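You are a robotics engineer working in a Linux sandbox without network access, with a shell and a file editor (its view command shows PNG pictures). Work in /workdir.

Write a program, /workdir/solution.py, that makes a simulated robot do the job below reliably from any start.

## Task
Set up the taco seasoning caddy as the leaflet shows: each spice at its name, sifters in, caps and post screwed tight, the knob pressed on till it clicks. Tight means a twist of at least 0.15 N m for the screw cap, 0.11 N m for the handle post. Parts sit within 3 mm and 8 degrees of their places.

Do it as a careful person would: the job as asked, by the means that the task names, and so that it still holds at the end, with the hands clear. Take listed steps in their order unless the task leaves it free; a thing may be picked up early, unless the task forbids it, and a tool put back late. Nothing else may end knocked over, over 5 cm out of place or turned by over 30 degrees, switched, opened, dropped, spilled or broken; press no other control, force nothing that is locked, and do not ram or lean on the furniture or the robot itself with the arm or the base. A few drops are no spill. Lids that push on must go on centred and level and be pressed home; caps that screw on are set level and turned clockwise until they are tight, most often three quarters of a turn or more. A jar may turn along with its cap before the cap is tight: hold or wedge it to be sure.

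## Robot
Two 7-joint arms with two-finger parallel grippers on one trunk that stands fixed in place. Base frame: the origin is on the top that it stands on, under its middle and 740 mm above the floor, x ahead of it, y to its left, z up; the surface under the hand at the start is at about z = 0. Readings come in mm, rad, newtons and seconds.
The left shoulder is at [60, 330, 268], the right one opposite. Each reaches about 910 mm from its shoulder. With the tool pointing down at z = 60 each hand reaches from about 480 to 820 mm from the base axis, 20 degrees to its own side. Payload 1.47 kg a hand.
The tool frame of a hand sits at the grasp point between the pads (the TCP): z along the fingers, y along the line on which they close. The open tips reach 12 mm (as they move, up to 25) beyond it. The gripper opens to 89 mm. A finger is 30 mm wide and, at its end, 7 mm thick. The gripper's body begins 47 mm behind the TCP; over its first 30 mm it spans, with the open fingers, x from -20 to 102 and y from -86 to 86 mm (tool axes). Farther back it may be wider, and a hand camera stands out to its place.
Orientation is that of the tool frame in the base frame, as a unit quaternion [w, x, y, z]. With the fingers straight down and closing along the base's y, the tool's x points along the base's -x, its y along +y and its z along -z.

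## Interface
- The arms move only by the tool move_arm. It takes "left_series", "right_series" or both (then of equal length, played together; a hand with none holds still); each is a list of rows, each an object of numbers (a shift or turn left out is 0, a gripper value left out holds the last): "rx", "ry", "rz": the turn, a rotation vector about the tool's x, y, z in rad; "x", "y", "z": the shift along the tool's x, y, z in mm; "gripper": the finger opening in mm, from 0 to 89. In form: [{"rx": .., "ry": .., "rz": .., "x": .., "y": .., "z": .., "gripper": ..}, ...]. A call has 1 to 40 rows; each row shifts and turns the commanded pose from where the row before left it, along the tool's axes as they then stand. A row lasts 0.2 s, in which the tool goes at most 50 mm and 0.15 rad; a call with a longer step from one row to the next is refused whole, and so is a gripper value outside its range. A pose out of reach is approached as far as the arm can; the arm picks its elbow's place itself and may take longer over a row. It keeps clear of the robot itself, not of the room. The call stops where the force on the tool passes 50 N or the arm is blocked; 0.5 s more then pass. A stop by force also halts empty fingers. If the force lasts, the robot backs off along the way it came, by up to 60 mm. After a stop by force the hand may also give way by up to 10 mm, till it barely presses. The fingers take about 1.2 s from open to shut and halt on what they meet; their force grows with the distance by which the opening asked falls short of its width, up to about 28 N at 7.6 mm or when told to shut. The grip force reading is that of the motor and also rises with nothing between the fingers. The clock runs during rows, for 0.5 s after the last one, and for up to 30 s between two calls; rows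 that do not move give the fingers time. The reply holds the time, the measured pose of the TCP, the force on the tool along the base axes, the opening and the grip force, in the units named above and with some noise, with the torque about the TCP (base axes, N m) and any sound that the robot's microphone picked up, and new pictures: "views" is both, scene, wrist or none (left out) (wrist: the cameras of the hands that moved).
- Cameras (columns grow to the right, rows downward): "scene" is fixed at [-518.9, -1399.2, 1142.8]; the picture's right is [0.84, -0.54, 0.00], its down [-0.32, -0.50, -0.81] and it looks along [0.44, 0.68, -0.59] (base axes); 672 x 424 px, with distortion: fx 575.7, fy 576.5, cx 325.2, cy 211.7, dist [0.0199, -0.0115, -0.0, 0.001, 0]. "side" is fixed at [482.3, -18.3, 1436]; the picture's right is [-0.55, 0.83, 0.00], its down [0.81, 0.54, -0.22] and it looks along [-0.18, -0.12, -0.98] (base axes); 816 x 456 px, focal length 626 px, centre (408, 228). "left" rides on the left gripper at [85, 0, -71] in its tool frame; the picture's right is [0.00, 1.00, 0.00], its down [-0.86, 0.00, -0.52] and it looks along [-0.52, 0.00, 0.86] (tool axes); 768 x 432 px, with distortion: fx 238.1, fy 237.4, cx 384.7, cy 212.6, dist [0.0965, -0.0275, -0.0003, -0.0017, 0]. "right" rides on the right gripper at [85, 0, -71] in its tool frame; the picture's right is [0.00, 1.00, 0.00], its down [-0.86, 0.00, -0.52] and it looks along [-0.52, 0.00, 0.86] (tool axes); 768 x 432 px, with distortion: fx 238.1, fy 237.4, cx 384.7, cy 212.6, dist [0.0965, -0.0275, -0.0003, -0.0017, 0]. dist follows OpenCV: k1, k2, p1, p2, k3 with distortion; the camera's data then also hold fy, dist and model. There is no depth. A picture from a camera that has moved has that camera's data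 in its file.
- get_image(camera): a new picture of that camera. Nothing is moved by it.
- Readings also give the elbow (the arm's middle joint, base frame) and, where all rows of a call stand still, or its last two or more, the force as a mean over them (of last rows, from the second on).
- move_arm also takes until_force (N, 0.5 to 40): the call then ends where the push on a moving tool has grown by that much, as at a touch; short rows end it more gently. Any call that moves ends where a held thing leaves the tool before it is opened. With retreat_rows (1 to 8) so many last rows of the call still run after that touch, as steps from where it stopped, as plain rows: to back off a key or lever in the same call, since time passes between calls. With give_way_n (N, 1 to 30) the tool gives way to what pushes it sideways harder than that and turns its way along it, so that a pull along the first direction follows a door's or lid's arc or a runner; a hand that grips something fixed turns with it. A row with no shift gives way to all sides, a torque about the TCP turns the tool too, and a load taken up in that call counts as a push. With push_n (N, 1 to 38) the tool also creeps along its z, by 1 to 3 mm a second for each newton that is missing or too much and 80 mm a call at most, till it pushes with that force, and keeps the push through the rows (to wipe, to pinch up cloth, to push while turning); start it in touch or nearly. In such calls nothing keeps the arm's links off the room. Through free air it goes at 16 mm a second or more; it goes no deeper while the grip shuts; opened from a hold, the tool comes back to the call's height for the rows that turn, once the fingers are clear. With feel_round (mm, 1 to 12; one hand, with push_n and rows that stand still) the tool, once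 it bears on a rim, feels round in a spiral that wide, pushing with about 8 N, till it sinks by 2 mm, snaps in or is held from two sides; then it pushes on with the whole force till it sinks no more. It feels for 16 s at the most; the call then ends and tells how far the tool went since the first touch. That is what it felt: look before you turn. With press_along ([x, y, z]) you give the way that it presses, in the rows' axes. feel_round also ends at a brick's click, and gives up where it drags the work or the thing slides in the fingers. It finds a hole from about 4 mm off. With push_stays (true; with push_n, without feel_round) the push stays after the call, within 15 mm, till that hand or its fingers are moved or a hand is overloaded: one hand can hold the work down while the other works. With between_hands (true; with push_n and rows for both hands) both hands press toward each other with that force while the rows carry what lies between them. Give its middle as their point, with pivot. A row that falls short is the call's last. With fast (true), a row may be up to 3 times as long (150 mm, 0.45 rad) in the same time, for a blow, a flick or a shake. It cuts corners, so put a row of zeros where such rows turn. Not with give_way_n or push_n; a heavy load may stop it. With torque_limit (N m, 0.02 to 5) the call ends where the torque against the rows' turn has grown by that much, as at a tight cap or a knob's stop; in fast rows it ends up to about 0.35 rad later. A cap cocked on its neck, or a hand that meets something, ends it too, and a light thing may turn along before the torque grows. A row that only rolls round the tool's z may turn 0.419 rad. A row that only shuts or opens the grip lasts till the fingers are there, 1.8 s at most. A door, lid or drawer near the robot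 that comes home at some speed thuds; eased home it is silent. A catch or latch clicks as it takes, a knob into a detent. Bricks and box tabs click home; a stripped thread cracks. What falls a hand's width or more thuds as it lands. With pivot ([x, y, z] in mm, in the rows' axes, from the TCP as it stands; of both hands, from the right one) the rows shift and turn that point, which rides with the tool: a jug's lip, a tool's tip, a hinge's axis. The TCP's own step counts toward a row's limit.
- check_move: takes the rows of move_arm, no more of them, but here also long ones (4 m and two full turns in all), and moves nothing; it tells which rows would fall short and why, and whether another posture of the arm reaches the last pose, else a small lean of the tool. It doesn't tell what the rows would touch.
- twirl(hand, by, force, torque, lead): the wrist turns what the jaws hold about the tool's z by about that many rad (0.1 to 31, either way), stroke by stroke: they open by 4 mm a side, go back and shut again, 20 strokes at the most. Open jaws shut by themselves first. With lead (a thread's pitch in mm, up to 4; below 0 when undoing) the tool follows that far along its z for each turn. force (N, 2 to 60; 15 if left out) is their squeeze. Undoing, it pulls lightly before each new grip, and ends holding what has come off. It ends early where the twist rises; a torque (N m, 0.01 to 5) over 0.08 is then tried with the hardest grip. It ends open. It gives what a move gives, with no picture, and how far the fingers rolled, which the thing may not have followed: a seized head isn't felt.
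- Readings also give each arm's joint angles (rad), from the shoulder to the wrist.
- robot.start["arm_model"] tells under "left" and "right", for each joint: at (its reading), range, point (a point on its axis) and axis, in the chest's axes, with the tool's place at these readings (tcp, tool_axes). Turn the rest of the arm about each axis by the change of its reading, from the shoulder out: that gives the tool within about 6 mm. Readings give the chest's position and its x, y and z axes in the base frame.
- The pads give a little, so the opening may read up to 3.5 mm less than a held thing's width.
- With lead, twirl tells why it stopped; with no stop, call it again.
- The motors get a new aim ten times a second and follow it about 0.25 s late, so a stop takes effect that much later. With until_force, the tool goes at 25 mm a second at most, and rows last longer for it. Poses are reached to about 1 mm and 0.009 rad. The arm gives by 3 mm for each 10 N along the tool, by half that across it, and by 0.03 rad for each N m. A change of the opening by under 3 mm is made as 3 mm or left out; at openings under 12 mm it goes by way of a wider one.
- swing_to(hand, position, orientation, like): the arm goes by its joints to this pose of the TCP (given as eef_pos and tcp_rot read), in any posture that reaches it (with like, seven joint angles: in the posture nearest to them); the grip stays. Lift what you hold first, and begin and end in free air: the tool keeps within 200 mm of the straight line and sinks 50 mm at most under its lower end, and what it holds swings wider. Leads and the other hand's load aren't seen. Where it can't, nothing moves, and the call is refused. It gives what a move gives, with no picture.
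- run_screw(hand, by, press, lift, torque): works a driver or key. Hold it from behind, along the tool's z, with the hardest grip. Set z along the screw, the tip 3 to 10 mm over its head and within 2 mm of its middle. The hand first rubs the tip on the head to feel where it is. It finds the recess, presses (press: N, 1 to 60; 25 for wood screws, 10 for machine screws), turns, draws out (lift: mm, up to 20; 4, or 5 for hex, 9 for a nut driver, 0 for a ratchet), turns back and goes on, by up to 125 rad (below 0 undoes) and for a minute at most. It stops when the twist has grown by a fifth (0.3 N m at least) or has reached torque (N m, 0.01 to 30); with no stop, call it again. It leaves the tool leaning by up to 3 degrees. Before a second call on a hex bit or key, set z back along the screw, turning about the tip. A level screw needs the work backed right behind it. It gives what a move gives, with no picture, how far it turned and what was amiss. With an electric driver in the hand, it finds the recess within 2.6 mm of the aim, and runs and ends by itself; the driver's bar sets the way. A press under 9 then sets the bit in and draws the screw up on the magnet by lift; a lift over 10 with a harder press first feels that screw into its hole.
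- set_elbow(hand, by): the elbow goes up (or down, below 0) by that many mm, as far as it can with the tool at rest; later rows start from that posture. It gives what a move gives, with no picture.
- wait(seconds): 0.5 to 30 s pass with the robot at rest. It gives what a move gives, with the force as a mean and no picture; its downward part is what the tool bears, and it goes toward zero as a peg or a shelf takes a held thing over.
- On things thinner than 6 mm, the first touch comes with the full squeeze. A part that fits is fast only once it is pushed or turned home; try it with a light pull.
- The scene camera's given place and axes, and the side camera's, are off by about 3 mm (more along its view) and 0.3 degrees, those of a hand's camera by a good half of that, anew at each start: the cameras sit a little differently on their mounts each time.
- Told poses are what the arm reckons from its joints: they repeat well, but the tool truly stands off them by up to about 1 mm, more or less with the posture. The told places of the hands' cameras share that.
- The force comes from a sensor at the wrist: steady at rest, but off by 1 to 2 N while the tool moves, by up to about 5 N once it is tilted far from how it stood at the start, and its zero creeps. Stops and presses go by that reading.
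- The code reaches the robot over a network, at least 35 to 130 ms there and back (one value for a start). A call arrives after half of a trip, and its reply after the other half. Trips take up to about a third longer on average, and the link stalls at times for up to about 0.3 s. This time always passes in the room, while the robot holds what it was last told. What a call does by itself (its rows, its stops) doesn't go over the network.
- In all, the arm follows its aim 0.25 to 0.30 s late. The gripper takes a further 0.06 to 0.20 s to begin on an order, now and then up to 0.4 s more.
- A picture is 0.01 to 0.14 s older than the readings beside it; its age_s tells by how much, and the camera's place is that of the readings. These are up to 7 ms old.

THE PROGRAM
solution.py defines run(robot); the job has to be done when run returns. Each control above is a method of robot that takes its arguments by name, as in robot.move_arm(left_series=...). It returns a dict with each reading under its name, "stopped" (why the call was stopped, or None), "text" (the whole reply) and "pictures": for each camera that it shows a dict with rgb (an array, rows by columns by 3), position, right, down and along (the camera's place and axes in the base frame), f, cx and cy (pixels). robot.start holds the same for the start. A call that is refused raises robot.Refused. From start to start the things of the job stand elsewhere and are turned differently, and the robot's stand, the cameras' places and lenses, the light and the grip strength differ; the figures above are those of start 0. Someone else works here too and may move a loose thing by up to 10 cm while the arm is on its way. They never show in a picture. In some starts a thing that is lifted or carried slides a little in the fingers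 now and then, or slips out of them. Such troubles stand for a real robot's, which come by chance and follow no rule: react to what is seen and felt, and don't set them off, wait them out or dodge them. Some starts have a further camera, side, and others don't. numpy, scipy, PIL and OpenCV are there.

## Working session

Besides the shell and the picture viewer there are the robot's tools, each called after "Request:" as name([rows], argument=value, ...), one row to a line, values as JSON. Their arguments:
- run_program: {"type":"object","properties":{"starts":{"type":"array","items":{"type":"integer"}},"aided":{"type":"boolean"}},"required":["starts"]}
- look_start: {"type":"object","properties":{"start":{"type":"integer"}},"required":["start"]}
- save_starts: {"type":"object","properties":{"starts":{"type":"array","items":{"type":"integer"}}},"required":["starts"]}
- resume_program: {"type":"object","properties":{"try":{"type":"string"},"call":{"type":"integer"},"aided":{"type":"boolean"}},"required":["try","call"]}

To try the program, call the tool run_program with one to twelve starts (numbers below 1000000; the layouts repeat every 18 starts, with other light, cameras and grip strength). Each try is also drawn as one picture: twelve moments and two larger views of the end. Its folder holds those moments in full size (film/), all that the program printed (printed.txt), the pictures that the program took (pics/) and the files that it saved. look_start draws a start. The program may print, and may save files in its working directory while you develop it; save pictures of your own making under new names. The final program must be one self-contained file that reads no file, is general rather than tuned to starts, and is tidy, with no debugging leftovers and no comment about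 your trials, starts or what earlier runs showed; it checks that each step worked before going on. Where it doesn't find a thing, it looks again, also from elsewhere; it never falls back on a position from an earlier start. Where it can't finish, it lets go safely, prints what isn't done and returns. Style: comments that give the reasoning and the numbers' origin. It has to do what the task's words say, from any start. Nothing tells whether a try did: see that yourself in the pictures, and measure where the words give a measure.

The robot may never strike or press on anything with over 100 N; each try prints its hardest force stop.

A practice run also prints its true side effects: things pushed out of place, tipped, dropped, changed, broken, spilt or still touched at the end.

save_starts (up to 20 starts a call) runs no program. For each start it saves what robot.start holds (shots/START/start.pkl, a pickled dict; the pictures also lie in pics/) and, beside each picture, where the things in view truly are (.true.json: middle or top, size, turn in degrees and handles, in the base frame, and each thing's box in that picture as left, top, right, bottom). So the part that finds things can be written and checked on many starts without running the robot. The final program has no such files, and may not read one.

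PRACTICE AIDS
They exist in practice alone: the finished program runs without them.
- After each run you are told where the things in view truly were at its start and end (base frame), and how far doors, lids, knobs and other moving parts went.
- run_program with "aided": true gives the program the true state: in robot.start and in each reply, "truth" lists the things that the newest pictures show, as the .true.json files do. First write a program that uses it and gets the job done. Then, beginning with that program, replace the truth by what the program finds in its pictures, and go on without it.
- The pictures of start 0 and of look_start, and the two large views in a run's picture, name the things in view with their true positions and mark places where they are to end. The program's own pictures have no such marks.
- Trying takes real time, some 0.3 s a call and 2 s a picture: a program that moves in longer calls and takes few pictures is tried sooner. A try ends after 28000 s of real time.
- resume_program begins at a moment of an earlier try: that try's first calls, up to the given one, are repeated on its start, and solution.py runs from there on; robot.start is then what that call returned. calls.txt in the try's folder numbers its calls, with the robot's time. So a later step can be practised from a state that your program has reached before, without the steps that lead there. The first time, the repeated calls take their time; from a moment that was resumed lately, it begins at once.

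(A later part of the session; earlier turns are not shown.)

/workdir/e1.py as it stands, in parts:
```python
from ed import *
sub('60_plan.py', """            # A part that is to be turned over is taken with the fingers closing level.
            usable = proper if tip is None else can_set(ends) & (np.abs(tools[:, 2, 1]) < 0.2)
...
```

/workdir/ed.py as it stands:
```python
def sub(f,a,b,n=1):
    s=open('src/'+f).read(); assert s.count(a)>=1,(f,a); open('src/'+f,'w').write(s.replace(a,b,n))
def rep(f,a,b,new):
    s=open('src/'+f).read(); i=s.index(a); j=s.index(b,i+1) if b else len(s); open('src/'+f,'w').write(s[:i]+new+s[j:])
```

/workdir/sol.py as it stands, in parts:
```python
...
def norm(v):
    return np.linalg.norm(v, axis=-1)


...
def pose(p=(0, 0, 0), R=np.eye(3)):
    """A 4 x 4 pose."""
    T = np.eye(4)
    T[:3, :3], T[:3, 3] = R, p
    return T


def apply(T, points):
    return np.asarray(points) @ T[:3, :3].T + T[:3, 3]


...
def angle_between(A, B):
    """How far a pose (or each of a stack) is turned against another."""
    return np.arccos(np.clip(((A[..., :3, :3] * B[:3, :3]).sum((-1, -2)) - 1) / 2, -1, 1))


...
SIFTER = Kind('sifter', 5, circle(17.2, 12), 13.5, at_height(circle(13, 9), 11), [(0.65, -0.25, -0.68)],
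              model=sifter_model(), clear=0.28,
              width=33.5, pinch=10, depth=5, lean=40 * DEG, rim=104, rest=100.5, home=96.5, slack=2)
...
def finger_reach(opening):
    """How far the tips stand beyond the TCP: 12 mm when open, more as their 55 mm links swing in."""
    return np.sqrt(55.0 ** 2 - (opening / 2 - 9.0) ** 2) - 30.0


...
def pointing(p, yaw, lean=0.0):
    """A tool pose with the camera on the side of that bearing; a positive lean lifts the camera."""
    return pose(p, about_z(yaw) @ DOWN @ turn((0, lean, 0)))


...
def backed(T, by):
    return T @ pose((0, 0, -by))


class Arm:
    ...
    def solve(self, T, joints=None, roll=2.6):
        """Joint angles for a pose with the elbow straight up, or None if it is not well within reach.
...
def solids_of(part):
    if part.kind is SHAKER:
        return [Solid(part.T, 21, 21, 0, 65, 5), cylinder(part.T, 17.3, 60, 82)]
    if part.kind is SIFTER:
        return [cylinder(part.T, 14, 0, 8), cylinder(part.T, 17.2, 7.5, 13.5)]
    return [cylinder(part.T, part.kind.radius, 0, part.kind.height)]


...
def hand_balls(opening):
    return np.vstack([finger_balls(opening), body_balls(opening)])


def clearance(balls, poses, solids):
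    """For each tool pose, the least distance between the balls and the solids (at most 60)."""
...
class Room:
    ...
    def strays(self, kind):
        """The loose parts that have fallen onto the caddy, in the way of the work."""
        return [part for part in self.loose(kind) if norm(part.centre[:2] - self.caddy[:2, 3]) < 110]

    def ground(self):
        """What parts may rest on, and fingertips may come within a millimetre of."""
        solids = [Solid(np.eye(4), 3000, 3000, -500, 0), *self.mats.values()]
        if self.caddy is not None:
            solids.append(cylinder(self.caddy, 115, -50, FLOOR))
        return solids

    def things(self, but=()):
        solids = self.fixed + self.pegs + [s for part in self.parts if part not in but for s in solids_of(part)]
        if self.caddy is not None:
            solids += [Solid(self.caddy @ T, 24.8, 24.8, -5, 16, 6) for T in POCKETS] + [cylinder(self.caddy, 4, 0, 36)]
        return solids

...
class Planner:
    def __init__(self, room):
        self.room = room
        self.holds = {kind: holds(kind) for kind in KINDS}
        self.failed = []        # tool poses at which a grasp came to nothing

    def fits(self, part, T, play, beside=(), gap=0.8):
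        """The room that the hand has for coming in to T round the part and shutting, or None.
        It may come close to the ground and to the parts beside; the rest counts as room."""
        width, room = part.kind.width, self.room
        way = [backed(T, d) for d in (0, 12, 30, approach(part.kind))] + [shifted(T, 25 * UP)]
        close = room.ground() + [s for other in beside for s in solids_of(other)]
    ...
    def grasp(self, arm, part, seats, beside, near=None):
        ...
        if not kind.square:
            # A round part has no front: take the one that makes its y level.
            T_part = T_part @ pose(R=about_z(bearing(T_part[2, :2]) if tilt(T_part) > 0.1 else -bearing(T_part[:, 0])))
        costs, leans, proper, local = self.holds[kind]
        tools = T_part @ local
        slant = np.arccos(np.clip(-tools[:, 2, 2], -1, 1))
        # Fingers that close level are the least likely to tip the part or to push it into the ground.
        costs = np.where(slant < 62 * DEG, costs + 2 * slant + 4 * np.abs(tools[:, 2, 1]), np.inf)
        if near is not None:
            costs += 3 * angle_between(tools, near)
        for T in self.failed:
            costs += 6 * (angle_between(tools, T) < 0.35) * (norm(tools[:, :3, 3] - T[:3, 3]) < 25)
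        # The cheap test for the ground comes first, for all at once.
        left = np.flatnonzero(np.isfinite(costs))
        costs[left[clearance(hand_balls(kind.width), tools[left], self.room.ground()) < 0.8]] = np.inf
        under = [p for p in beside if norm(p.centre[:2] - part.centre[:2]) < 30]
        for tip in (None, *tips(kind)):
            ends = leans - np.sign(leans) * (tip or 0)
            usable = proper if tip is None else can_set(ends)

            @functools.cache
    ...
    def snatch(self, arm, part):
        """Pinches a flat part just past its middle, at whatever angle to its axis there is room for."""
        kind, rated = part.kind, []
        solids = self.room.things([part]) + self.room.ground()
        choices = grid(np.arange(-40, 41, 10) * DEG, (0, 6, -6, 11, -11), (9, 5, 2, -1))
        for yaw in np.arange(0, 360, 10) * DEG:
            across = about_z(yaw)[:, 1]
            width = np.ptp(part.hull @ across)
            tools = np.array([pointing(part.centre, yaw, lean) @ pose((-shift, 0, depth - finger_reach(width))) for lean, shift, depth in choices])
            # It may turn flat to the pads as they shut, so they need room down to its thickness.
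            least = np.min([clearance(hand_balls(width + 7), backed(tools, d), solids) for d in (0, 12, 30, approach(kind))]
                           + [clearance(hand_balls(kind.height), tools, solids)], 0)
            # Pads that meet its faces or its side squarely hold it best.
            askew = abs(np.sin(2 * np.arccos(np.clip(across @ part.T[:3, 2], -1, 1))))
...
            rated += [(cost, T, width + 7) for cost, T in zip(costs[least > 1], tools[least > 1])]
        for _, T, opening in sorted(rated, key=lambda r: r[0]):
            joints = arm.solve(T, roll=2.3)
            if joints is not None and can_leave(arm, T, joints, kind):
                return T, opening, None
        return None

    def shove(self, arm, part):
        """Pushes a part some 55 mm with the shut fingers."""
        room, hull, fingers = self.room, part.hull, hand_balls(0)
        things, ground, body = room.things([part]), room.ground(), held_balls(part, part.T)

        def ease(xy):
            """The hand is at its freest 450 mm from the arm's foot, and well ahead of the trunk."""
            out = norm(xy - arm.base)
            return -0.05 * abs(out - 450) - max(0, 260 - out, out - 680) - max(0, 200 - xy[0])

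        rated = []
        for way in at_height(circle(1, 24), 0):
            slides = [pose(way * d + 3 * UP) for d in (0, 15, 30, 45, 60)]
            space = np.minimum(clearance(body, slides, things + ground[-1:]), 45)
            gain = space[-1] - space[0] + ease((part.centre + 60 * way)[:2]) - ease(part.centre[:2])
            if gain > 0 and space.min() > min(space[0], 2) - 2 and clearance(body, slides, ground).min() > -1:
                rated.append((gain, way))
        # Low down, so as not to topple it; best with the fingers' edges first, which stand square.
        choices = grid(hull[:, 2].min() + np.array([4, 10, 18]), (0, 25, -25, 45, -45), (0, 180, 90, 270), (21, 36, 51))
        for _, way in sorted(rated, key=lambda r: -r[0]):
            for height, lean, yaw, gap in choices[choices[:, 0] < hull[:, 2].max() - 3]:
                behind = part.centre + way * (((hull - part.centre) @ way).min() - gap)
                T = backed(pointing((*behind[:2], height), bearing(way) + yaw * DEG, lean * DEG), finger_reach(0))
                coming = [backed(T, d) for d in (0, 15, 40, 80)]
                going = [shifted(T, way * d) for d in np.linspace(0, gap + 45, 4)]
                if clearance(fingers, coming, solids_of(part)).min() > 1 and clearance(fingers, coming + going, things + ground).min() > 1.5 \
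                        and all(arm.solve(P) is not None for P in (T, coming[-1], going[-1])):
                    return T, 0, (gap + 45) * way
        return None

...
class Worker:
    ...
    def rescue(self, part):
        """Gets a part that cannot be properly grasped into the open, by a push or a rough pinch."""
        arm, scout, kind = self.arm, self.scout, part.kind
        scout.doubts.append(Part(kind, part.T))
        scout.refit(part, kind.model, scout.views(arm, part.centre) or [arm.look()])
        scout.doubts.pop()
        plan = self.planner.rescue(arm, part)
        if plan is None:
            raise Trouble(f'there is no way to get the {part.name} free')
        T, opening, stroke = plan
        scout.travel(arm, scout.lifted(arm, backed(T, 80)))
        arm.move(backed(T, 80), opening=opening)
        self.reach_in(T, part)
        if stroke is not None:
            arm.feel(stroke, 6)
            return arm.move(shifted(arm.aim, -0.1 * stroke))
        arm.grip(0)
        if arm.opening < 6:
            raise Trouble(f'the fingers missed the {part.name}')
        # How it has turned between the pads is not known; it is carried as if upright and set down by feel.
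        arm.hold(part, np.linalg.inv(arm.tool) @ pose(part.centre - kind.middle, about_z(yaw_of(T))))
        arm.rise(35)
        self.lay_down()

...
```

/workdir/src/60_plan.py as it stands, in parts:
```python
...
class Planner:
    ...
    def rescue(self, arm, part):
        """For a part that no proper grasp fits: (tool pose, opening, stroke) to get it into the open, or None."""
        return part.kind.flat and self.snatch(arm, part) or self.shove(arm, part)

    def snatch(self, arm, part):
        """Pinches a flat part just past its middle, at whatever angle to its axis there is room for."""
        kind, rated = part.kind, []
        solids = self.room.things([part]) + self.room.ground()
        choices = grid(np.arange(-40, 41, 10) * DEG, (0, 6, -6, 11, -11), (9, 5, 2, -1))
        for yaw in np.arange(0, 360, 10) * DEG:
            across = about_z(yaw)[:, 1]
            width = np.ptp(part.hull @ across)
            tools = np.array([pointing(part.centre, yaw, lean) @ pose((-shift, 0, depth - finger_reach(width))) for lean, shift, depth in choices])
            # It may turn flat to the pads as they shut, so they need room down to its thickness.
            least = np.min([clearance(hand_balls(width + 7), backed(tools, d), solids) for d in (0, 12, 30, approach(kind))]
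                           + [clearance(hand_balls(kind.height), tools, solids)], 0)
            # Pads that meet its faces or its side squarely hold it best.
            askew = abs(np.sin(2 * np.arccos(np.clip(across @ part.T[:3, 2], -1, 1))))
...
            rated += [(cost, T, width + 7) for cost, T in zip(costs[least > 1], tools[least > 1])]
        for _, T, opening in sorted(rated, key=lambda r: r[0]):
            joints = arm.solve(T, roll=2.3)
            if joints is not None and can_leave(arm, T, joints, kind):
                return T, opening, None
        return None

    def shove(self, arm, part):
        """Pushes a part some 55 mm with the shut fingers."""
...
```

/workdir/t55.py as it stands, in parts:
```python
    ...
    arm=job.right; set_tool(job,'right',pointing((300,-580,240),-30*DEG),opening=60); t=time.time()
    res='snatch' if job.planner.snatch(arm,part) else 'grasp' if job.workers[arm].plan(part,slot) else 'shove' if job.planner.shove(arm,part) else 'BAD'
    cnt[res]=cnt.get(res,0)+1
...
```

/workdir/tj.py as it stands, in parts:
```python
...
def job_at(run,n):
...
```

Request:
run_program(starts=[4001,4002,4003,4004,4005], aided=true)

```text
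start 4001: the program ran to its end; ended at 1326 s after 572 calls; force stops 0; side effects: none; picture: runs/023_start4001/film.png
truly, at the start (base frame, mm): chilli shaker middle [385.0, 253.0, 48.0], turned 149.0 degrees; cumin shaker middle [270.0, 240.0, 48.0], turned -93.0 degrees; paprika shaker middle [195.0, 114.0, 44.0], turned 35.0 degrees; garlic shaker middle [170.0, 192.0, 41.0], turned -111.0 degrees; oregano shaker middle [468.0, 151.0, 48.0], turned -89.0 degrees; sifter insert middle [252.0, -290.0, 14.0], turned -90.0 degrees; sifter insert middle [217.0, -344.0, 14.0], turned 55.0 degrees; sifter insert middle [248.0, -421.0, 14.0], turned 134.0 degrees; sifter insert middle [317.0, -290.0, 14.0], turned -90.0 degrees; sifter insert middle [179.0, -239.0, 7.0], turned 85.0 degrees; screw cap middle [383.0, -290.0, 19.0], turned -90.0 degrees; screw cap middle [383.0, -365.0, 19.0], turned -90.0 degrees; screw cap middle [416.0, -489.0, 17.0], turned 72.0 degrees; screw cap middle [448.0, -290.0, 19.0], turned -90.0 degrees; screw cap middle [448.0, -365.0, 19.0], turned -90.0 degrees; handle post middle [440.0, 240.0, 76.0], turned -90.0 degrees
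truly, at the end (base frame, mm): chilli shaker middle [280.0, -99.0, 63.0], turned -180.0 degrees; cumin shaker middle [270.0, 240.0, 48.0], turned -93.0 degrees; paprika shaker middle [195.0, 114.0, 44.0], turned 35.0 degrees; garlic shaker middle [170.0, 192.0, 41.0], turned -111.0 degrees; oregano shaker middle [468.0, 151.0, 48.0], turned -89.0 degrees; sifter insert middle [252.0, -290.0, 14.0], turned -90.0 degrees; sifter insert middle [217.0, -344.0, 14.0], turned 55.0 degrees; sifter insert middle [248.0, -421.0, 14.0], turned 134.0 degrees; sifter insert middle [317.0, -290.0, 14.0], turned -90.0 degrees; sifter insert middle [179.0, -239.0, 7.0], turned 85.0 degrees; screw cap middle [383.0, -290.0, 19.0], turned -90.0 degrees; screw cap middle [383.0, -365.0, 19.0], turned -90.0 degrees; screw cap middle [416.0, -489.0, 17.0], turned 72.0 degrees; screw cap middle [448.0, -290.0, 19.0], turned -90.0 degrees; screw cap middle [448.0, -365.0, 19.0], turned -90.0 degrees; handle post middle [440.0, 240.0, 76.0], turned -90.0 degrees
Not done: sifter of CHILLI, cap of CHILLI, PAPRIKA, sifter of PAPRIKA, cap of PAPRIKA, CUM | [572 1326s] END cpu 585 real 2230 pics 199 MB 287 |  troubles 0

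start 4002: the program ran to its end; ended at 1382 s after 598 calls; force stops 0; side effects: none; picture: runs/023_start4002/film.png
truly, at the start (base frame, mm): chilli shaker middle [364.0, 345.0, 48.0], turned -85.0 degrees; cumin shaker middle [178.0, 339.0, 41.0], turned -46.0 degrees; paprika shaker middle [282.0, 235.0, 48.0], turned 19.0 degrees; garlic shaker middle [166.0, 219.0, 41.0], turned 124.0 degrees; oregano shaker middle [450.0, 272.0, 48.0], turned 87.0 degrees; sifter insert middle [299.0, -203.0, 14.0], turned 50.0 degrees; sifter insert middle [175.0, -147.0, 7.0], turned 120.0 degrees; sifter insert middle [242.0, -289.0, 14.0], turned -4.0 degrees; sifter insert middle [300.0, -353.0, 14.0], turned 89.0 degrees; sifter insert middle [174.0, -228.0, 7.0], turned -26.0 degrees; screw cap middle [383.0, -190.0, 19.0], turned -90.0 degrees; screw cap middle [383.0, -265.0, 19.0], turned -90.0 degrees; screw cap middle [407.0, -398.0, 15.0], turned 24.0 degrees; screw cap middle [448.0, -190.0, 19.0], turned -90.0 degrees; screw cap middle [474.0, -297.0, 19.0], turned -44.0 degrees; handle post middle [458.0, 345.0, 76.0], turned -93.0 degrees
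truly, at the end (base frame, mm): chilli shaker middle [364.0, 345.0, 48.0], turned -85.0 degrees; cumin shaker middle [178.0, 339.0, 41.0], turned -46.0 degrees; paprika shaker middle [282.0, 235.0, 48.0], turned 19.0 degrees; garlic shaker middle [166.0, 219.0, 41.0], turned 124.0 degrees; oregano shaker middle [450.0, 272.0, 48.0], turned 87.0 degrees; sifter insert middle [299.0, -203.0, 14.0], turned 50.0 degrees; sifter insert middle [175.0, -147.0, 7.0], turned 120.0 degrees; sifter insert middle [357.0, -25.0, 29.0], turned 91.0 degrees; sifter insert middle [301.0, -353.0, 14.0], turned 89.0 degrees; sifter insert middle [174.0, -228.0, 7.0], turned -26.0 degrees; screw cap middle [567.0, -340.0, 12.0], turned -76.0 degrees; screw cap middle [550.0, -276.0, 12.0], turned -88.0 degrees; screw cap middle [408.0, -397.0, 15.0], turned 23.0 degrees; screw cap middle [448.0, -190.0, 19.0], turned -90.0 degrees; screw cap middle [451.0, -290.0, 19.0], turned -4.0 degrees; handle post middle [458.0, 345.0, 76.0], turned -93.0 degrees
Not done: CHILLI, sifter of CHILLI, cap of CHILLI, PAPRIKA, sifter of PAPRIKA, cap of PAPR | [598 1382s] END cpu 634 real 2283 pics 207 MB 283 |  troubles 0

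start 4003: the program ran to its end; ended at 1414 s after 600 calls; force stops 0; side effects: none; picture: runs/023_start4003/film.png
truly, at the start (base frame, mm): chilli shaker middle [324.0, 392.0, 48.0], turned 112.0 degrees; cumin shaker middle [139.0, 411.0, 41.0], turned -173.0 degrees; paprika shaker middle [233.0, 353.0, 48.0], turned 13.0 degrees; garlic shaker middle [152.0, 237.0, 45.0], turned -102.0 degrees; oregano shaker middle [418.0, 309.0, 48.0], turned 39.0 degrees; sifter insert middle [191.0, -121.0, 14.0], turned -46.0 degrees; sifter insert middle [126.0, -154.0, 7.0], turned -118.0 degrees; sifter insert middle [202.0, -290.0, 14.0], turned -90.0 degrees; sifter insert middle [267.0, -140.0, 14.0], turned -90.0 degrees; sifter insert middle [263.0, -244.0, 14.0], turned -94.0 degrees; screw cap middle [333.0, -140.0, 19.0], turned -90.0 degrees; screw cap middle [333.0, -215.0, 19.0], turned -90.0 degrees; screw cap middle [313.0, -366.0, 12.0], turned 80.0 degrees; screw cap middle [398.0, -140.0, 19.0], turned -90.0 degrees; screw cap middle [398.0, -215.0, 19.0], turned -90.0 degrees; handle post middle [390.0, 390.0, 76.0], turned -90.0 degrees
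truly, at the end (base frame, mm): chilli shaker middle [228.0, 50.0, 63.0], turned 0.0 degrees; cumin shaker middle [139.0, 411.0, 41.0], turned -173.0 degrees; paprika shaker middle [233.0, 353.0, 48.0], turned 13.0 degrees; garlic shaker middle [152.0, 237.0, 45.0], turned -102.0 degrees; oregano shaker middle [418.0, 309.0, 48.0], turned 39.0 degrees; sifter insert middle [191.0, -121.0, 14.0], turned -46.0 degrees; sifter insert middle [126.0, -154.0, 7.0], turned -118.0 degrees; sifter insert middle [202.0, -290.0, 14.0], turned -90.0 degrees; sifter insert middle [267.0, -140.0, 14.0], turned -90.0 degrees; sifter insert middle [263.0, -244.0, 14.0], turned -94.0 degrees; screw cap middle [333.0, -140.0, 19.0], turned -90.0 degrees; screw cap middle [333.0, -215.0, 19.0], turned -90.0 degrees; screw cap middle [313.0, -366.0, 12.0], turned 80.0 degrees; screw cap middle [398.0, -140.0, 19.0], turned -90.0 degrees; screw cap middle [398.0, -215.0, 19.0], turned -90.0 degrees; handle post middle [390.0, 390.0, 76.0], turned -90.0 degrees
Not done: sifter of CHILLI, cap of CHILLI, PAPRIKA, sifter of PAPRIKA, cap of PAPRIKA, CUM | [600 1414s] END cpu 589 real 2356 pics 201 MB 279 |  troubles 0

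start 4004: the program ran to its end; ended at 1566 s after 658 calls; force stops 0; side effects: none; picture: runs/023_start4004/film.png
truly, at the start (base frame, mm): chilli shaker middle [531.0, 188.0, 21.0], turned 3.0 degrees; cumin shaker middle [325.0, 248.0, 48.0], turned -166.0 degrees; paprika shaker middle [302.0, 127.0, 48.0], turned 70.0 degrees; garlic shaker middle [170.0, 193.0, 41.0], turned -176.0 degrees; oregano shaker middle [452.0, 108.0, 48.0], turned 64.0 degrees; sifter insert middle [263.0, -272.0, 14.0], turned -81.0 degrees; sifter insert middle [246.0, -390.0, 14.0], turned 177.0 degrees; sifter insert middle [252.0, -440.0, 14.0], turned -90.0 degrees; sifter insert middle [306.0, -435.0, 14.0], turned -82.0 degrees; sifter insert middle [182.0, -344.0, 7.0], turned -7.0 degrees; screw cap middle [383.0, -290.0, 19.0], turned -90.0 degrees; screw cap middle [396.0, -369.0, 19.0], turned 86.0 degrees; screw cap middle [311.0, -517.0, 12.0], turned 53.0 degrees; screw cap middle [448.0, -290.0, 19.0], turned -90.0 degrees; screw cap middle [464.0, -358.0, 19.0], turned -157.0 degrees; handle post middle [440.0, 240.0, 76.0], turned -90.0 degrees
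truly, at the end (base frame, mm): chilli shaker middle [531.0, 188.0, 21.0], turned 3.0 degrees; cumin shaker middle [325.0, 248.0, 48.0], turned -166.0 degrees; paprika shaker middle [302.0, 127.0, 48.0], turned 70.0 degrees; garlic shaker middle [170.0, 193.0, 41.0], turned -176.0 degrees; oregano shaker middle [452.0, 108.0, 48.0], turned 64.0 degrees; sifter insert middle [371.0, -97.0, 29.0], turned 78.0 degrees; sifter insert middle [246.0, -390.0, 14.0], turned 177.0 degrees; sifter insert middle [252.0, -440.0, 14.0], turned -90.0 degrees; sifter insert middle [306.0, -435.0, 14.0], turned -82.0 degrees; sifter insert middle [182.0, -344.0, 7.0], turned -7.0 degrees; screw cap middle [601.0, -441.0, 12.0], turned 76.0 degrees; screw cap middle [405.0, -418.0, 19.0], turned -106.0 degrees; screw cap middle [311.0, -517.0, 12.0], turned 53.0 degrees; screw cap middle [448.0, -290.0, 19.0], turned -90.0 degrees; screw cap middle [464.0, -358.0, 19.0], turned -157.0 degrees; handle post middle [440.0, 240.0, 76.0], turned -90.0 degrees
Not done: CHILLI, sifter of CHILLI, cap of CHILLI, PAPRIKA, sifter of PAPRIKA, cap of PAPR | [658 1566s] END cpu 669 real 2492 pics 230 MB 288 |  troubles 0

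start 4005: the program ran to its end; ended at 1345 s after 581 calls; force stops 0; side effects: none; picture: runs/023_start4005/film.png
truly, at the start (base frame, mm): chilli shaker middle [436.0, 244.0, 48.0], turned -117.0 degrees; cumin shaker middle [320.0, 347.0, 48.0], turned 63.0 degrees; paprika shaker middle [235.0, 281.0, 48.0], turned -180.0 degrees; garlic shaker middle [250.0, 182.0, 48.0], turned -132.0 degrees; oregano shaker middle [357.0, 242.0, 48.0], turned -144.0 degrees; sifter insert middle [251.0, -168.0, 14.0], turned -124.0 degrees; sifter insert middle [218.0, -245.0, 14.0], turned -137.0 degrees; sifter insert middle [248.0, -309.0, 14.0], turned -133.0 degrees; sifter insert middle [317.0, -190.0, 14.0], turned -90.0 degrees; sifter insert middle [317.0, -265.0, 14.0], turned -90.0 degrees; screw cap middle [383.0, -190.0, 19.0], turned -90.0 degrees; screw cap middle [383.0, -265.0, 19.0], turned -90.0 degrees; screw cap middle [325.0, -360.0, 19.0], turned -119.0 degrees; screw cap middle [475.0, -180.0, 19.0], turned 158.0 degrees; screw cap middle [467.0, -295.0, 19.0], turned 44.0 degrees; handle post middle [436.0, 351.0, 76.0], turned -90.0 degrees
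truly, at the end (base frame, mm): chilli shaker middle [278.0, 0.0, 63.0], turned -91.0 degrees; cumin shaker middle [320.0, 347.0, 48.0], turned 63.0 degrees; paprika shaker middle [235.0, 281.0, 48.0], turned -180.0 degrees; garlic shaker middle [250.0, 182.0, 48.0], turned -132.0 degrees; oregano shaker middle [357.0, 242.0, 48.0], turned -144.0 degrees; sifter insert middle [251.0, -168.0, 14.0], turned -124.0 degrees; sifter insert middle [218.0, -245.0, 14.0], turned -137.0 degrees; sifter insert middle [248.0, -309.0, 14.0], turned -133.0 degrees; sifter insert middle [317.0, -190.0, 14.0], turned -90.0 degrees; sifter insert middle [317.0, -265.0, 14.0], turned -90.0 degrees; screw cap middle [383.0, -190.0, 19.0], turned -90.0 degrees; screw cap middle [383.0, -265.0, 19.0], turned -90.0 degrees; screw cap middle [325.0, -360.0, 19.0], turned -119.0 degrees; screw cap middle [475.0, -180.0, 19.0], turned 158.0 degrees; screw cap middle [467.0, -295.0, 19.0], turned 44.0 degrees; handle post middle [436.0, 351.0, 76.0], turned -90.0 degrees
Not done: sifter of CHILLI, cap of CHILLI, PAPRIKA, sifter of PAPRIKA, cap of PAPRIKA, CUM | [581 1345s] END cpu 600 real 2243 pics 196 MB 283 |  troubles 0
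```

```bash
cd /workdir; for s in 4001 4002 4003 4004 4005; do echo "=== $s"; grep -E "EXP|TROUBLE" runs/023_start$s/log.txt | sed -e 's/array//g' -e 's/EXP //' -e 's/^\[[0-9]* [0-9]*s\]//' | grep -v dropped | cut -c1-90 | tr '\n' ';' | sed -e 's/  */ /g'; echo; done
```

```text
=== 4001
 state knob [(([ 353.4, -121.9, 32.7]), 2)]; rescued; state knob []; state knob [(([ 323.5, -120.3, 41.7]), 34)]; rescued; state knob []; state knob [(([337.1, -77.6, 33.2]), 1)]; rescued; state knob []; state knob [(([ 365.3, -109.3, 41.1]), 28)]; rescued; state knob []; state knob [(([ 350.1, -124.9, 41.1]), 29)]; rescued; state knob []; state knob [(([ 354.8, -121.3, 40.7]), 90)]; rescued; state knob []; state knob [(([340. , -81.2, 41.9]), 141)]; rescued; state knob []; state knob [(([362. , -85.4, 35.3]), 178)]; rescued; state knob [];
=== 4002
 state sifter [(([343.9, -25.1, 28.3]), 1)]; grasped; state sifter []; state cap [(([353.8, 4.4, 33.6]), 2)]; rescued; state cap []; state sifter [(([332.4, -19.8, 28.7]), 0)]; rescued; state sifter []; state cap [(([335.3, -11.6, 34.2]), 3)]; rescued; state cap []; state sifter [(([344. , 6.3, 33.4]), 25)]; rescued; state sifter []; state cap [(([347.3, 24.1, 41.5]), 26)]; rescued; state cap []; state sifter [(([357. , -21.6, 28.4]), 2)]; stuck; state cap [(([342.3, 1.2, 40.5]), 22)]; rescued; state cap []; state cap [(([346.6, 1.3, 40.2]), 21)]; rescued; state cap [];
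=== 4003
 state knob [(([315.8, 46.7, 41. ]), 24)]; rescued; state knob []; state knob [(([301.5, 32.2, 41.4]), 88)]; rescued; state knob []; state knob [(([291. , 27.2, 39.8]), 92)]; rescued; state knob []; state knob [(([273.2, 67.4, 40.7]), 91)]; rescued; state knob []; state knob [(([317. , 66.8, 43.4]), 40)]; rescued; state knob []; state knob [(([302.8, 23.6, 43.8]), 45)]; rescued; state knob []; state knob [(([305. , 70.8, 40.5]), 26)]; rescued; state knob []; state knob [(([296.4, 72.3, 41.4]), 29)]; rescued; state knob [];
=== 4004
 state sifter [(([ 343.1, -118.8, 31.1]), 13)]; rescued; state sifter []; state cap [(([326.9, -85.5, 39.7]), 21)]; rescued; state cap []; state sifter [(([ 356.9, -120.3, 28.3]), 0)]; grasped; state sifter []; state cap [(([ 370.8, -109. , 45.8]), 50)]; rescued; state cap []; state sifter [(([ 337.4, -100.8, 33. ]), 25)]; rescued; state sifter []; state cap [(([341.8, -86. , 33.1]), 1)]; rescued; state cap []; state sifter [(([ 345.8, -109.4, 35.3]), 36)]; rescued; state sifter []; state cap [(([356. , -95.1, 32.9]), 1)]; rescued; state cap []; state sifter [(([370.3, -97.6, 29.2]), 177)]; stuck; state cap [(([ 335.1, -125.2, 42. ]), 29)]; rescued; state cap [];
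=== 4005
 state knob [(([347.4, -23. , 39.5]), 22)]; rescued; state knob []; state knob [(([324. , 3.5, 40.6]), 90)]; rescued; state knob []; state knob [(([348.7, 24.3, 41.2]), 89)]; rescued; state knob []; state knob [(([364.2, -7.5, 40.9]), 90)]; rescued; state knob []; state knob [(([360.1, -16.4, 35.1]), 179)]; rescued; state knob []; state knob [(([352.6, 25.5, 41.1]), 150)]; rescued; state knob []; state knob [(([320.1, -9.4, 41.9]), 147)]; rescued; state knob []; state knob [(([339. , -21.5, 40.1]), 158)]; rescued; state knob [];
```

```bash
cd /workdir && python3 - <<'E'
from ed import *
sub('60_plan.py','''        """For a part that no proper grasp fits: (tool pose, opening, stroke) to get it into the open, or None."""
        return part.kind.flat and self.snatch(arm, part) or self.shove(arm, part)

    def snatch(self, arm, part):''','''        """For a part that no proper grasp fits: (tool pose, opening, stroke) to get it into the open, or None."""
        return self.snatch(arm, part, 7, 1) or self.shove(arm, part) or self.snatch(arm, part, 3, 0)

    def snatch(self, arm, part, play, gap):''')
sub('60_plan.py','''        kind, rated = part.kind, []
        solids = self.room.things([part]) + self.room.ground()
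''','''        kind, rated = part.kind, []
        if not kind.flat:
            return None
        solids = self.room.things([part]) + self.room.ground()
''')
sub('60_plan.py','hand_balls(width + 7), backed(tools, d)','hand_balls(width + play), backed(tools, d)')
sub('60_plan.py','rated += [(cost, T, width + 7) for cost, T in zip(costs[least > 1], tools[least > 1])]','rated += [(cost, T, width + play) for cost, T in zip(costs[least > gap], tools[least > gap])]')
E
./build.sh; grep -h "EXP stuck" runs/023_start4002/log.txt runs/023_start4004/log.txt
cat > t56.py <<'E'
from tj import *
for run in ('runs/023_start4002','runs/023_start4004'):
    n=int([l for l in open(run+'/log.txt') if 'EXP stuck' in l][0][1:].split()[0])
    job,p=job_at(run,n+6); room=job.room
    part=room.strays(SIFTER)[0]; t=time.time(); arm=job.right
    tr=min((t for t in p['truth'] or [] if 'sifter' in t['name']),key=lambda t:norm(part.centre-t['centre']),default=None)
    r=job.planner.rescue(arm,part); print(arm.name,part.centre,tr and tr['centre'],r and (r[0][:3,3].round(1),r[0][:3,2].round(2),r[0][:3,1].round(2),part.T[:3,2].round(2),r[1], apply(np.linalg.inv(r[0]),part.centre).round(1)),time.time()-t)
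E
python3 t56.py; I=9,19 V=1 timeout 550 python3 - <<'E'
import sys,re
sys.argv=['t55.py','1','50','knob']
exec(open('t55.py').read().replace("job.planner.snatch(arm,part)","job.planner.rescue(arm,part)"))
E
```

```text
[464 1034s] EXP stuck
[593 1377s] EXP stuck
right [356.99382433 -21.56265746  28.37048722] [357.0, -21.0, 29.0] (array([349.4,  -8.4,  51.4]), array([ 0.09, -0.15, -0.98]), array([-0.87, -0.5 ,  0.  ]), array([-0.03,  0.  ,  1.  ]), np.float64(37.70593123382184), array([11. ,  0. , 25.4])) 10.603199005126953
right [370.32041451 -97.63753166  29.18099266] [371.0, -97.0, 29.0] (array([ 355.3, -100.3,   52.3]), array([ 0.17,  0.03, -0.98]), array([ 0.17, -0.98,  0.  ]), array([ 0.06,  0.01, -1.  ]), np.float64(36.89117707842195), array([11. ,  0. , 25.4])) 10.536773681640625
snatch 9 3 knob r33 a37 tilt 45 axis-radial -113 up 0 z 43 11.4s
snatch 19 5 knob r33 a39 tilt 160 axis-radial 167 up 0 z 39 11.2s
{'snatch': 2}
```

```bash
cd /workdir && python3 - <<'E'
from ed import *
sub('60_plan.py','''        self.failed = []        # tool poses at which a grasp came to nothing

''','''        self.failed = []        # tool poses at which a grasp came to nothing

    def tried(self, tools):
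        """For each tool pose, how many of those that came to nothing were much like it."""
        return sum((angle_between(tools, T) < 0.35) * (norm(tools[..., :3, 3] - T[:3, 3]) < 25) for T in self.failed)

''')
sub('60_plan.py','''        if near is not None:
            costs += 3 * angle_between(tools, near)
        for T in self.failed:
            costs += 6 * (angle_between(tools, T) < 0.35) * (norm(tools[:, :3, 3] - T[:3, 3]) < 25)
''','''        costs += 6 * self.tried(tools)
        if near is not None:
            costs += 3 * angle_between(tools, near)
''')
sub('60_plan.py','''            joints = arm.solve(T, roll=2.3)
            if joints is not None and can_leave''','''            joints = None if self.tried(T) else arm.solve(T, roll=2.3)
            if joints is not None and can_leave''')
sub('60_plan.py','''                        and all(arm.solve(P) is not None for P in (T, coming[-1], going[-1])):''','''                        and not self.tried(T) and all(arm.solve(P) is not None for P in (T, coming[-1], going[-1])):''')
sub('80_work.py','''        T, opening, stroke = plan
''','''        T, opening, stroke = plan
        self.planner.failed.append(T)       # if the part is still there afterwards, another way is to be tried
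''')
E
./build.sh; python3 t56.py; sed -n '/def rescue(self, arm/,/def route/p' src/60_plan.py; awk 'length>140' sol.py | wc -l; awk '{print length}' sol.py | sort -n | tail -3
```

```text
right [356.99382433 -21.56265746  28.37048722] [357.0, -21.0, 29.0] (array([349.4,  -8.4,  51.4]), array([ 0.09, -0.15, -0.98]), array([-0.87, -0.5 ,  0.  ]), array([-0.03,  0.  ,  1.  ]), np.float64(37.70593123382184), array([11. ,  0. , 25.4])) 11.437384605407715
right [370.32041451 -97.63753166  29.18099266] [371.0, -97.0, 29.0] (array([ 355.3, -100.3,   52.3]), array([ 0.17,  0.03, -0.98]), array([ 0.17, -0.98,  0.  ]), array([ 0.06,  0.01, -1.  ]), np.float64(36.89117707842195), array([11. ,  0. , 25.4])) 10.95261526107788
    def rescue(self, arm, part):
        """For a part that no proper grasp fits: (tool pose, opening, stroke) to get it into the open, or None."""
        return self.snatch(arm, part, 7, 1) or self.shove(arm, part) or self.snatch(arm, part, 3, 0)

    def snatch(self, arm, part, play, gap):
        """Pinches a flat part just past its middle, at whatever angle to its axis there is room for."""
        kind, rated = part.kind, []
        if not kind.flat:
            return None
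        solids = self.room.things([part]) + self.room.ground()
        choices = grid(np.arange(-40, 41, 10) * DEG, (0, 6, -6, 11, -11), (9, 5, 2, -1))
        for yaw in np.arange(0, 360, 10) * DEG:
            across = about_z(yaw)[:, 1]
            width = np.ptp(part.hull @ across)
            tools = np.array([pointing(part.centre, yaw, lean) @ pose((-shift, 0, depth - finger_reach(width))) for lean, shift, depth in choices])
            # It may turn flat to the pads as they shut, so they need room down to its thickness.
            least = np.min([clearance(hand_balls(width + play), backed(tools, d), solids) for d in (0, 12, 30, approach(kind))]
                           + [clearance(hand_balls(kind.height), tools, solids)], 0)
            # Pads that meet its faces or its side squarely hold it best.
            askew = abs(np.sin(2 * np.arccos(np.clip(across @ part.T[:3, 2], -1, 1))))
            costs = np.abs(choices) @ (2, 0.3, 0) - 0.7 * choices[:, 2] + 3 * askew - np.minimum(least, 4)
            rated += [(cost, T, width + play) for cost, T in zip(costs[least > gap], tools[least > gap])]
        for _, T, opening in sorted(rated, key=lambda r: r[0]):
            joints = None if self.tried(T) else arm.solve(T, roll=2.3)
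            if joints is not None and can_leave(arm, T, joints, kind):
                return T, opening, None
        return None

    def shove(self, arm, part):
        """Pushes a part some 55 mm with the shut fingers."""
        room, hull, fingers = self.room, part.hull, hand_balls(0)
        things, ground, body = room.things([part]), room.ground(), held_balls(part, part.T)

        def ease(xy):
            """The hand is at its freest 450 mm from the arm's foot, and well ahead of the trunk."""
            out = norm(xy - arm.base)
            return -0.05 * abs(out - 450) - max(0, 260 - out, out - 680) - max(0, 200 - xy[0])

        rated = []
        for way in at_height(circle(1, 24), 0):
            slides = [pose(way * d + 3 * UP) for d in (0, 15, 30, 45, 60)]
            space = np.minimum(clearance(body, slides, things + ground[-1:]), 45)
            gain = space[-1] - space[0] + ease((part.centre + 60 * way)[:2]) - ease(part.centre[:2])
            if gain > 0 and space.min() > min(space[0], 2) - 2 and clearance(body, slides, ground).min() > -1:
                rated.append((gain, way))
        # Low down, so as not to topple it; best with the fingers' edges first, which stand square.
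        choices = grid(hull[:, 2].min() + np.array([4, 10, 18]), (0, 25, -25, 45, -45), (0, 180, 90, 270), (21, 36, 51))
        for _, way in sorted(rated, key=lambda r: -r[0]):
            for height, lean, yaw, gap in choices[choices[:, 0] < hull[:, 2].max() - 3]:
                behind = part.centre + way * (((hull - part.centre) @ way).min() - gap)
                T = backed(pointing((*behind[:2], height), bearing(way) + yaw * DEG, lean * DEG), finger_reach(0))
                coming = [backed(T, d) for d in (0, 15, 40, 80)]
                going = [shifted(T, way * d) for d in np.linspace(0, gap + 45, 4)]
                if clearance(fingers, coming, solids_of(part)).min() > 1 and clearance(fingers, coming + going, things + ground).min() > 1.5 \
                        and not self.tried(T) and all(arm.solve(P) is not None for P in (T, coming[-1], going[-1])):
                    return T, 0, (gap + 45) * way
        return None

    def route(self, arm, goal, balls, solids):
2
136
142
147
```

```bash
cd /workdir && python3 - <<'E'
from ed import *
sub('60_plan.py','''            tools = np.array([pointing(part.centre, yaw, lean) @ pose((-shift, 0, depth - finger_reach(width))) for lean, shift, depth in choices])
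''','''            tools = np.array([pointing(part.centre, yaw, lean) @ pose((-shift, 0, depth - finger_reach(width)))
                              for lean, shift, depth in choices])
''')
sub('60_plan.py','''                if clearance(fingers, coming, solids_of(part)).min() > 1 and clearance(fingers, coming + going, things + ground).min() > 1.5 \\
                        and not self.tried(T) and all(arm.solve(P) is not None for P in (T, coming[-1], going[-1])):''','''                if clearance(fingers, coming, solids_of(part)).min() > 1 and not self.tried(T) \\
                        and clearance(fingers, coming + going, things + ground).min() > 1.5 \\
                        and all(arm.solve(P) is not None for P in (T, coming[-1], going[-1])):''')
sub('60_plan.py','''        """Pinches a flat part just past its middle, at whatever angle to its axis there is room for."""''','''        """Pinches a flat part about its middle, at whatever angle to its axis there is room for. The fingers
        open wider than it by the play, and keep the gap from all else."""''')
E
./build.sh final; cmp sol.py solution.py; grep -n -i -E "open\(|pickle|trial|start [0-9]|debug" solution.py; python3 -c "
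import numpy as np
r=np.random.default_rng(1); print([int(18*r.integers(400,50000)+k) for k in r.permutation(18)])"
```

```text
[679944, 755263, 487649, 737115, 301582, 411343, 711124, 117842, 277887, 118282, 412079, 879380, 126864, 349425, 367094, 814193, 188851, 455622]
```

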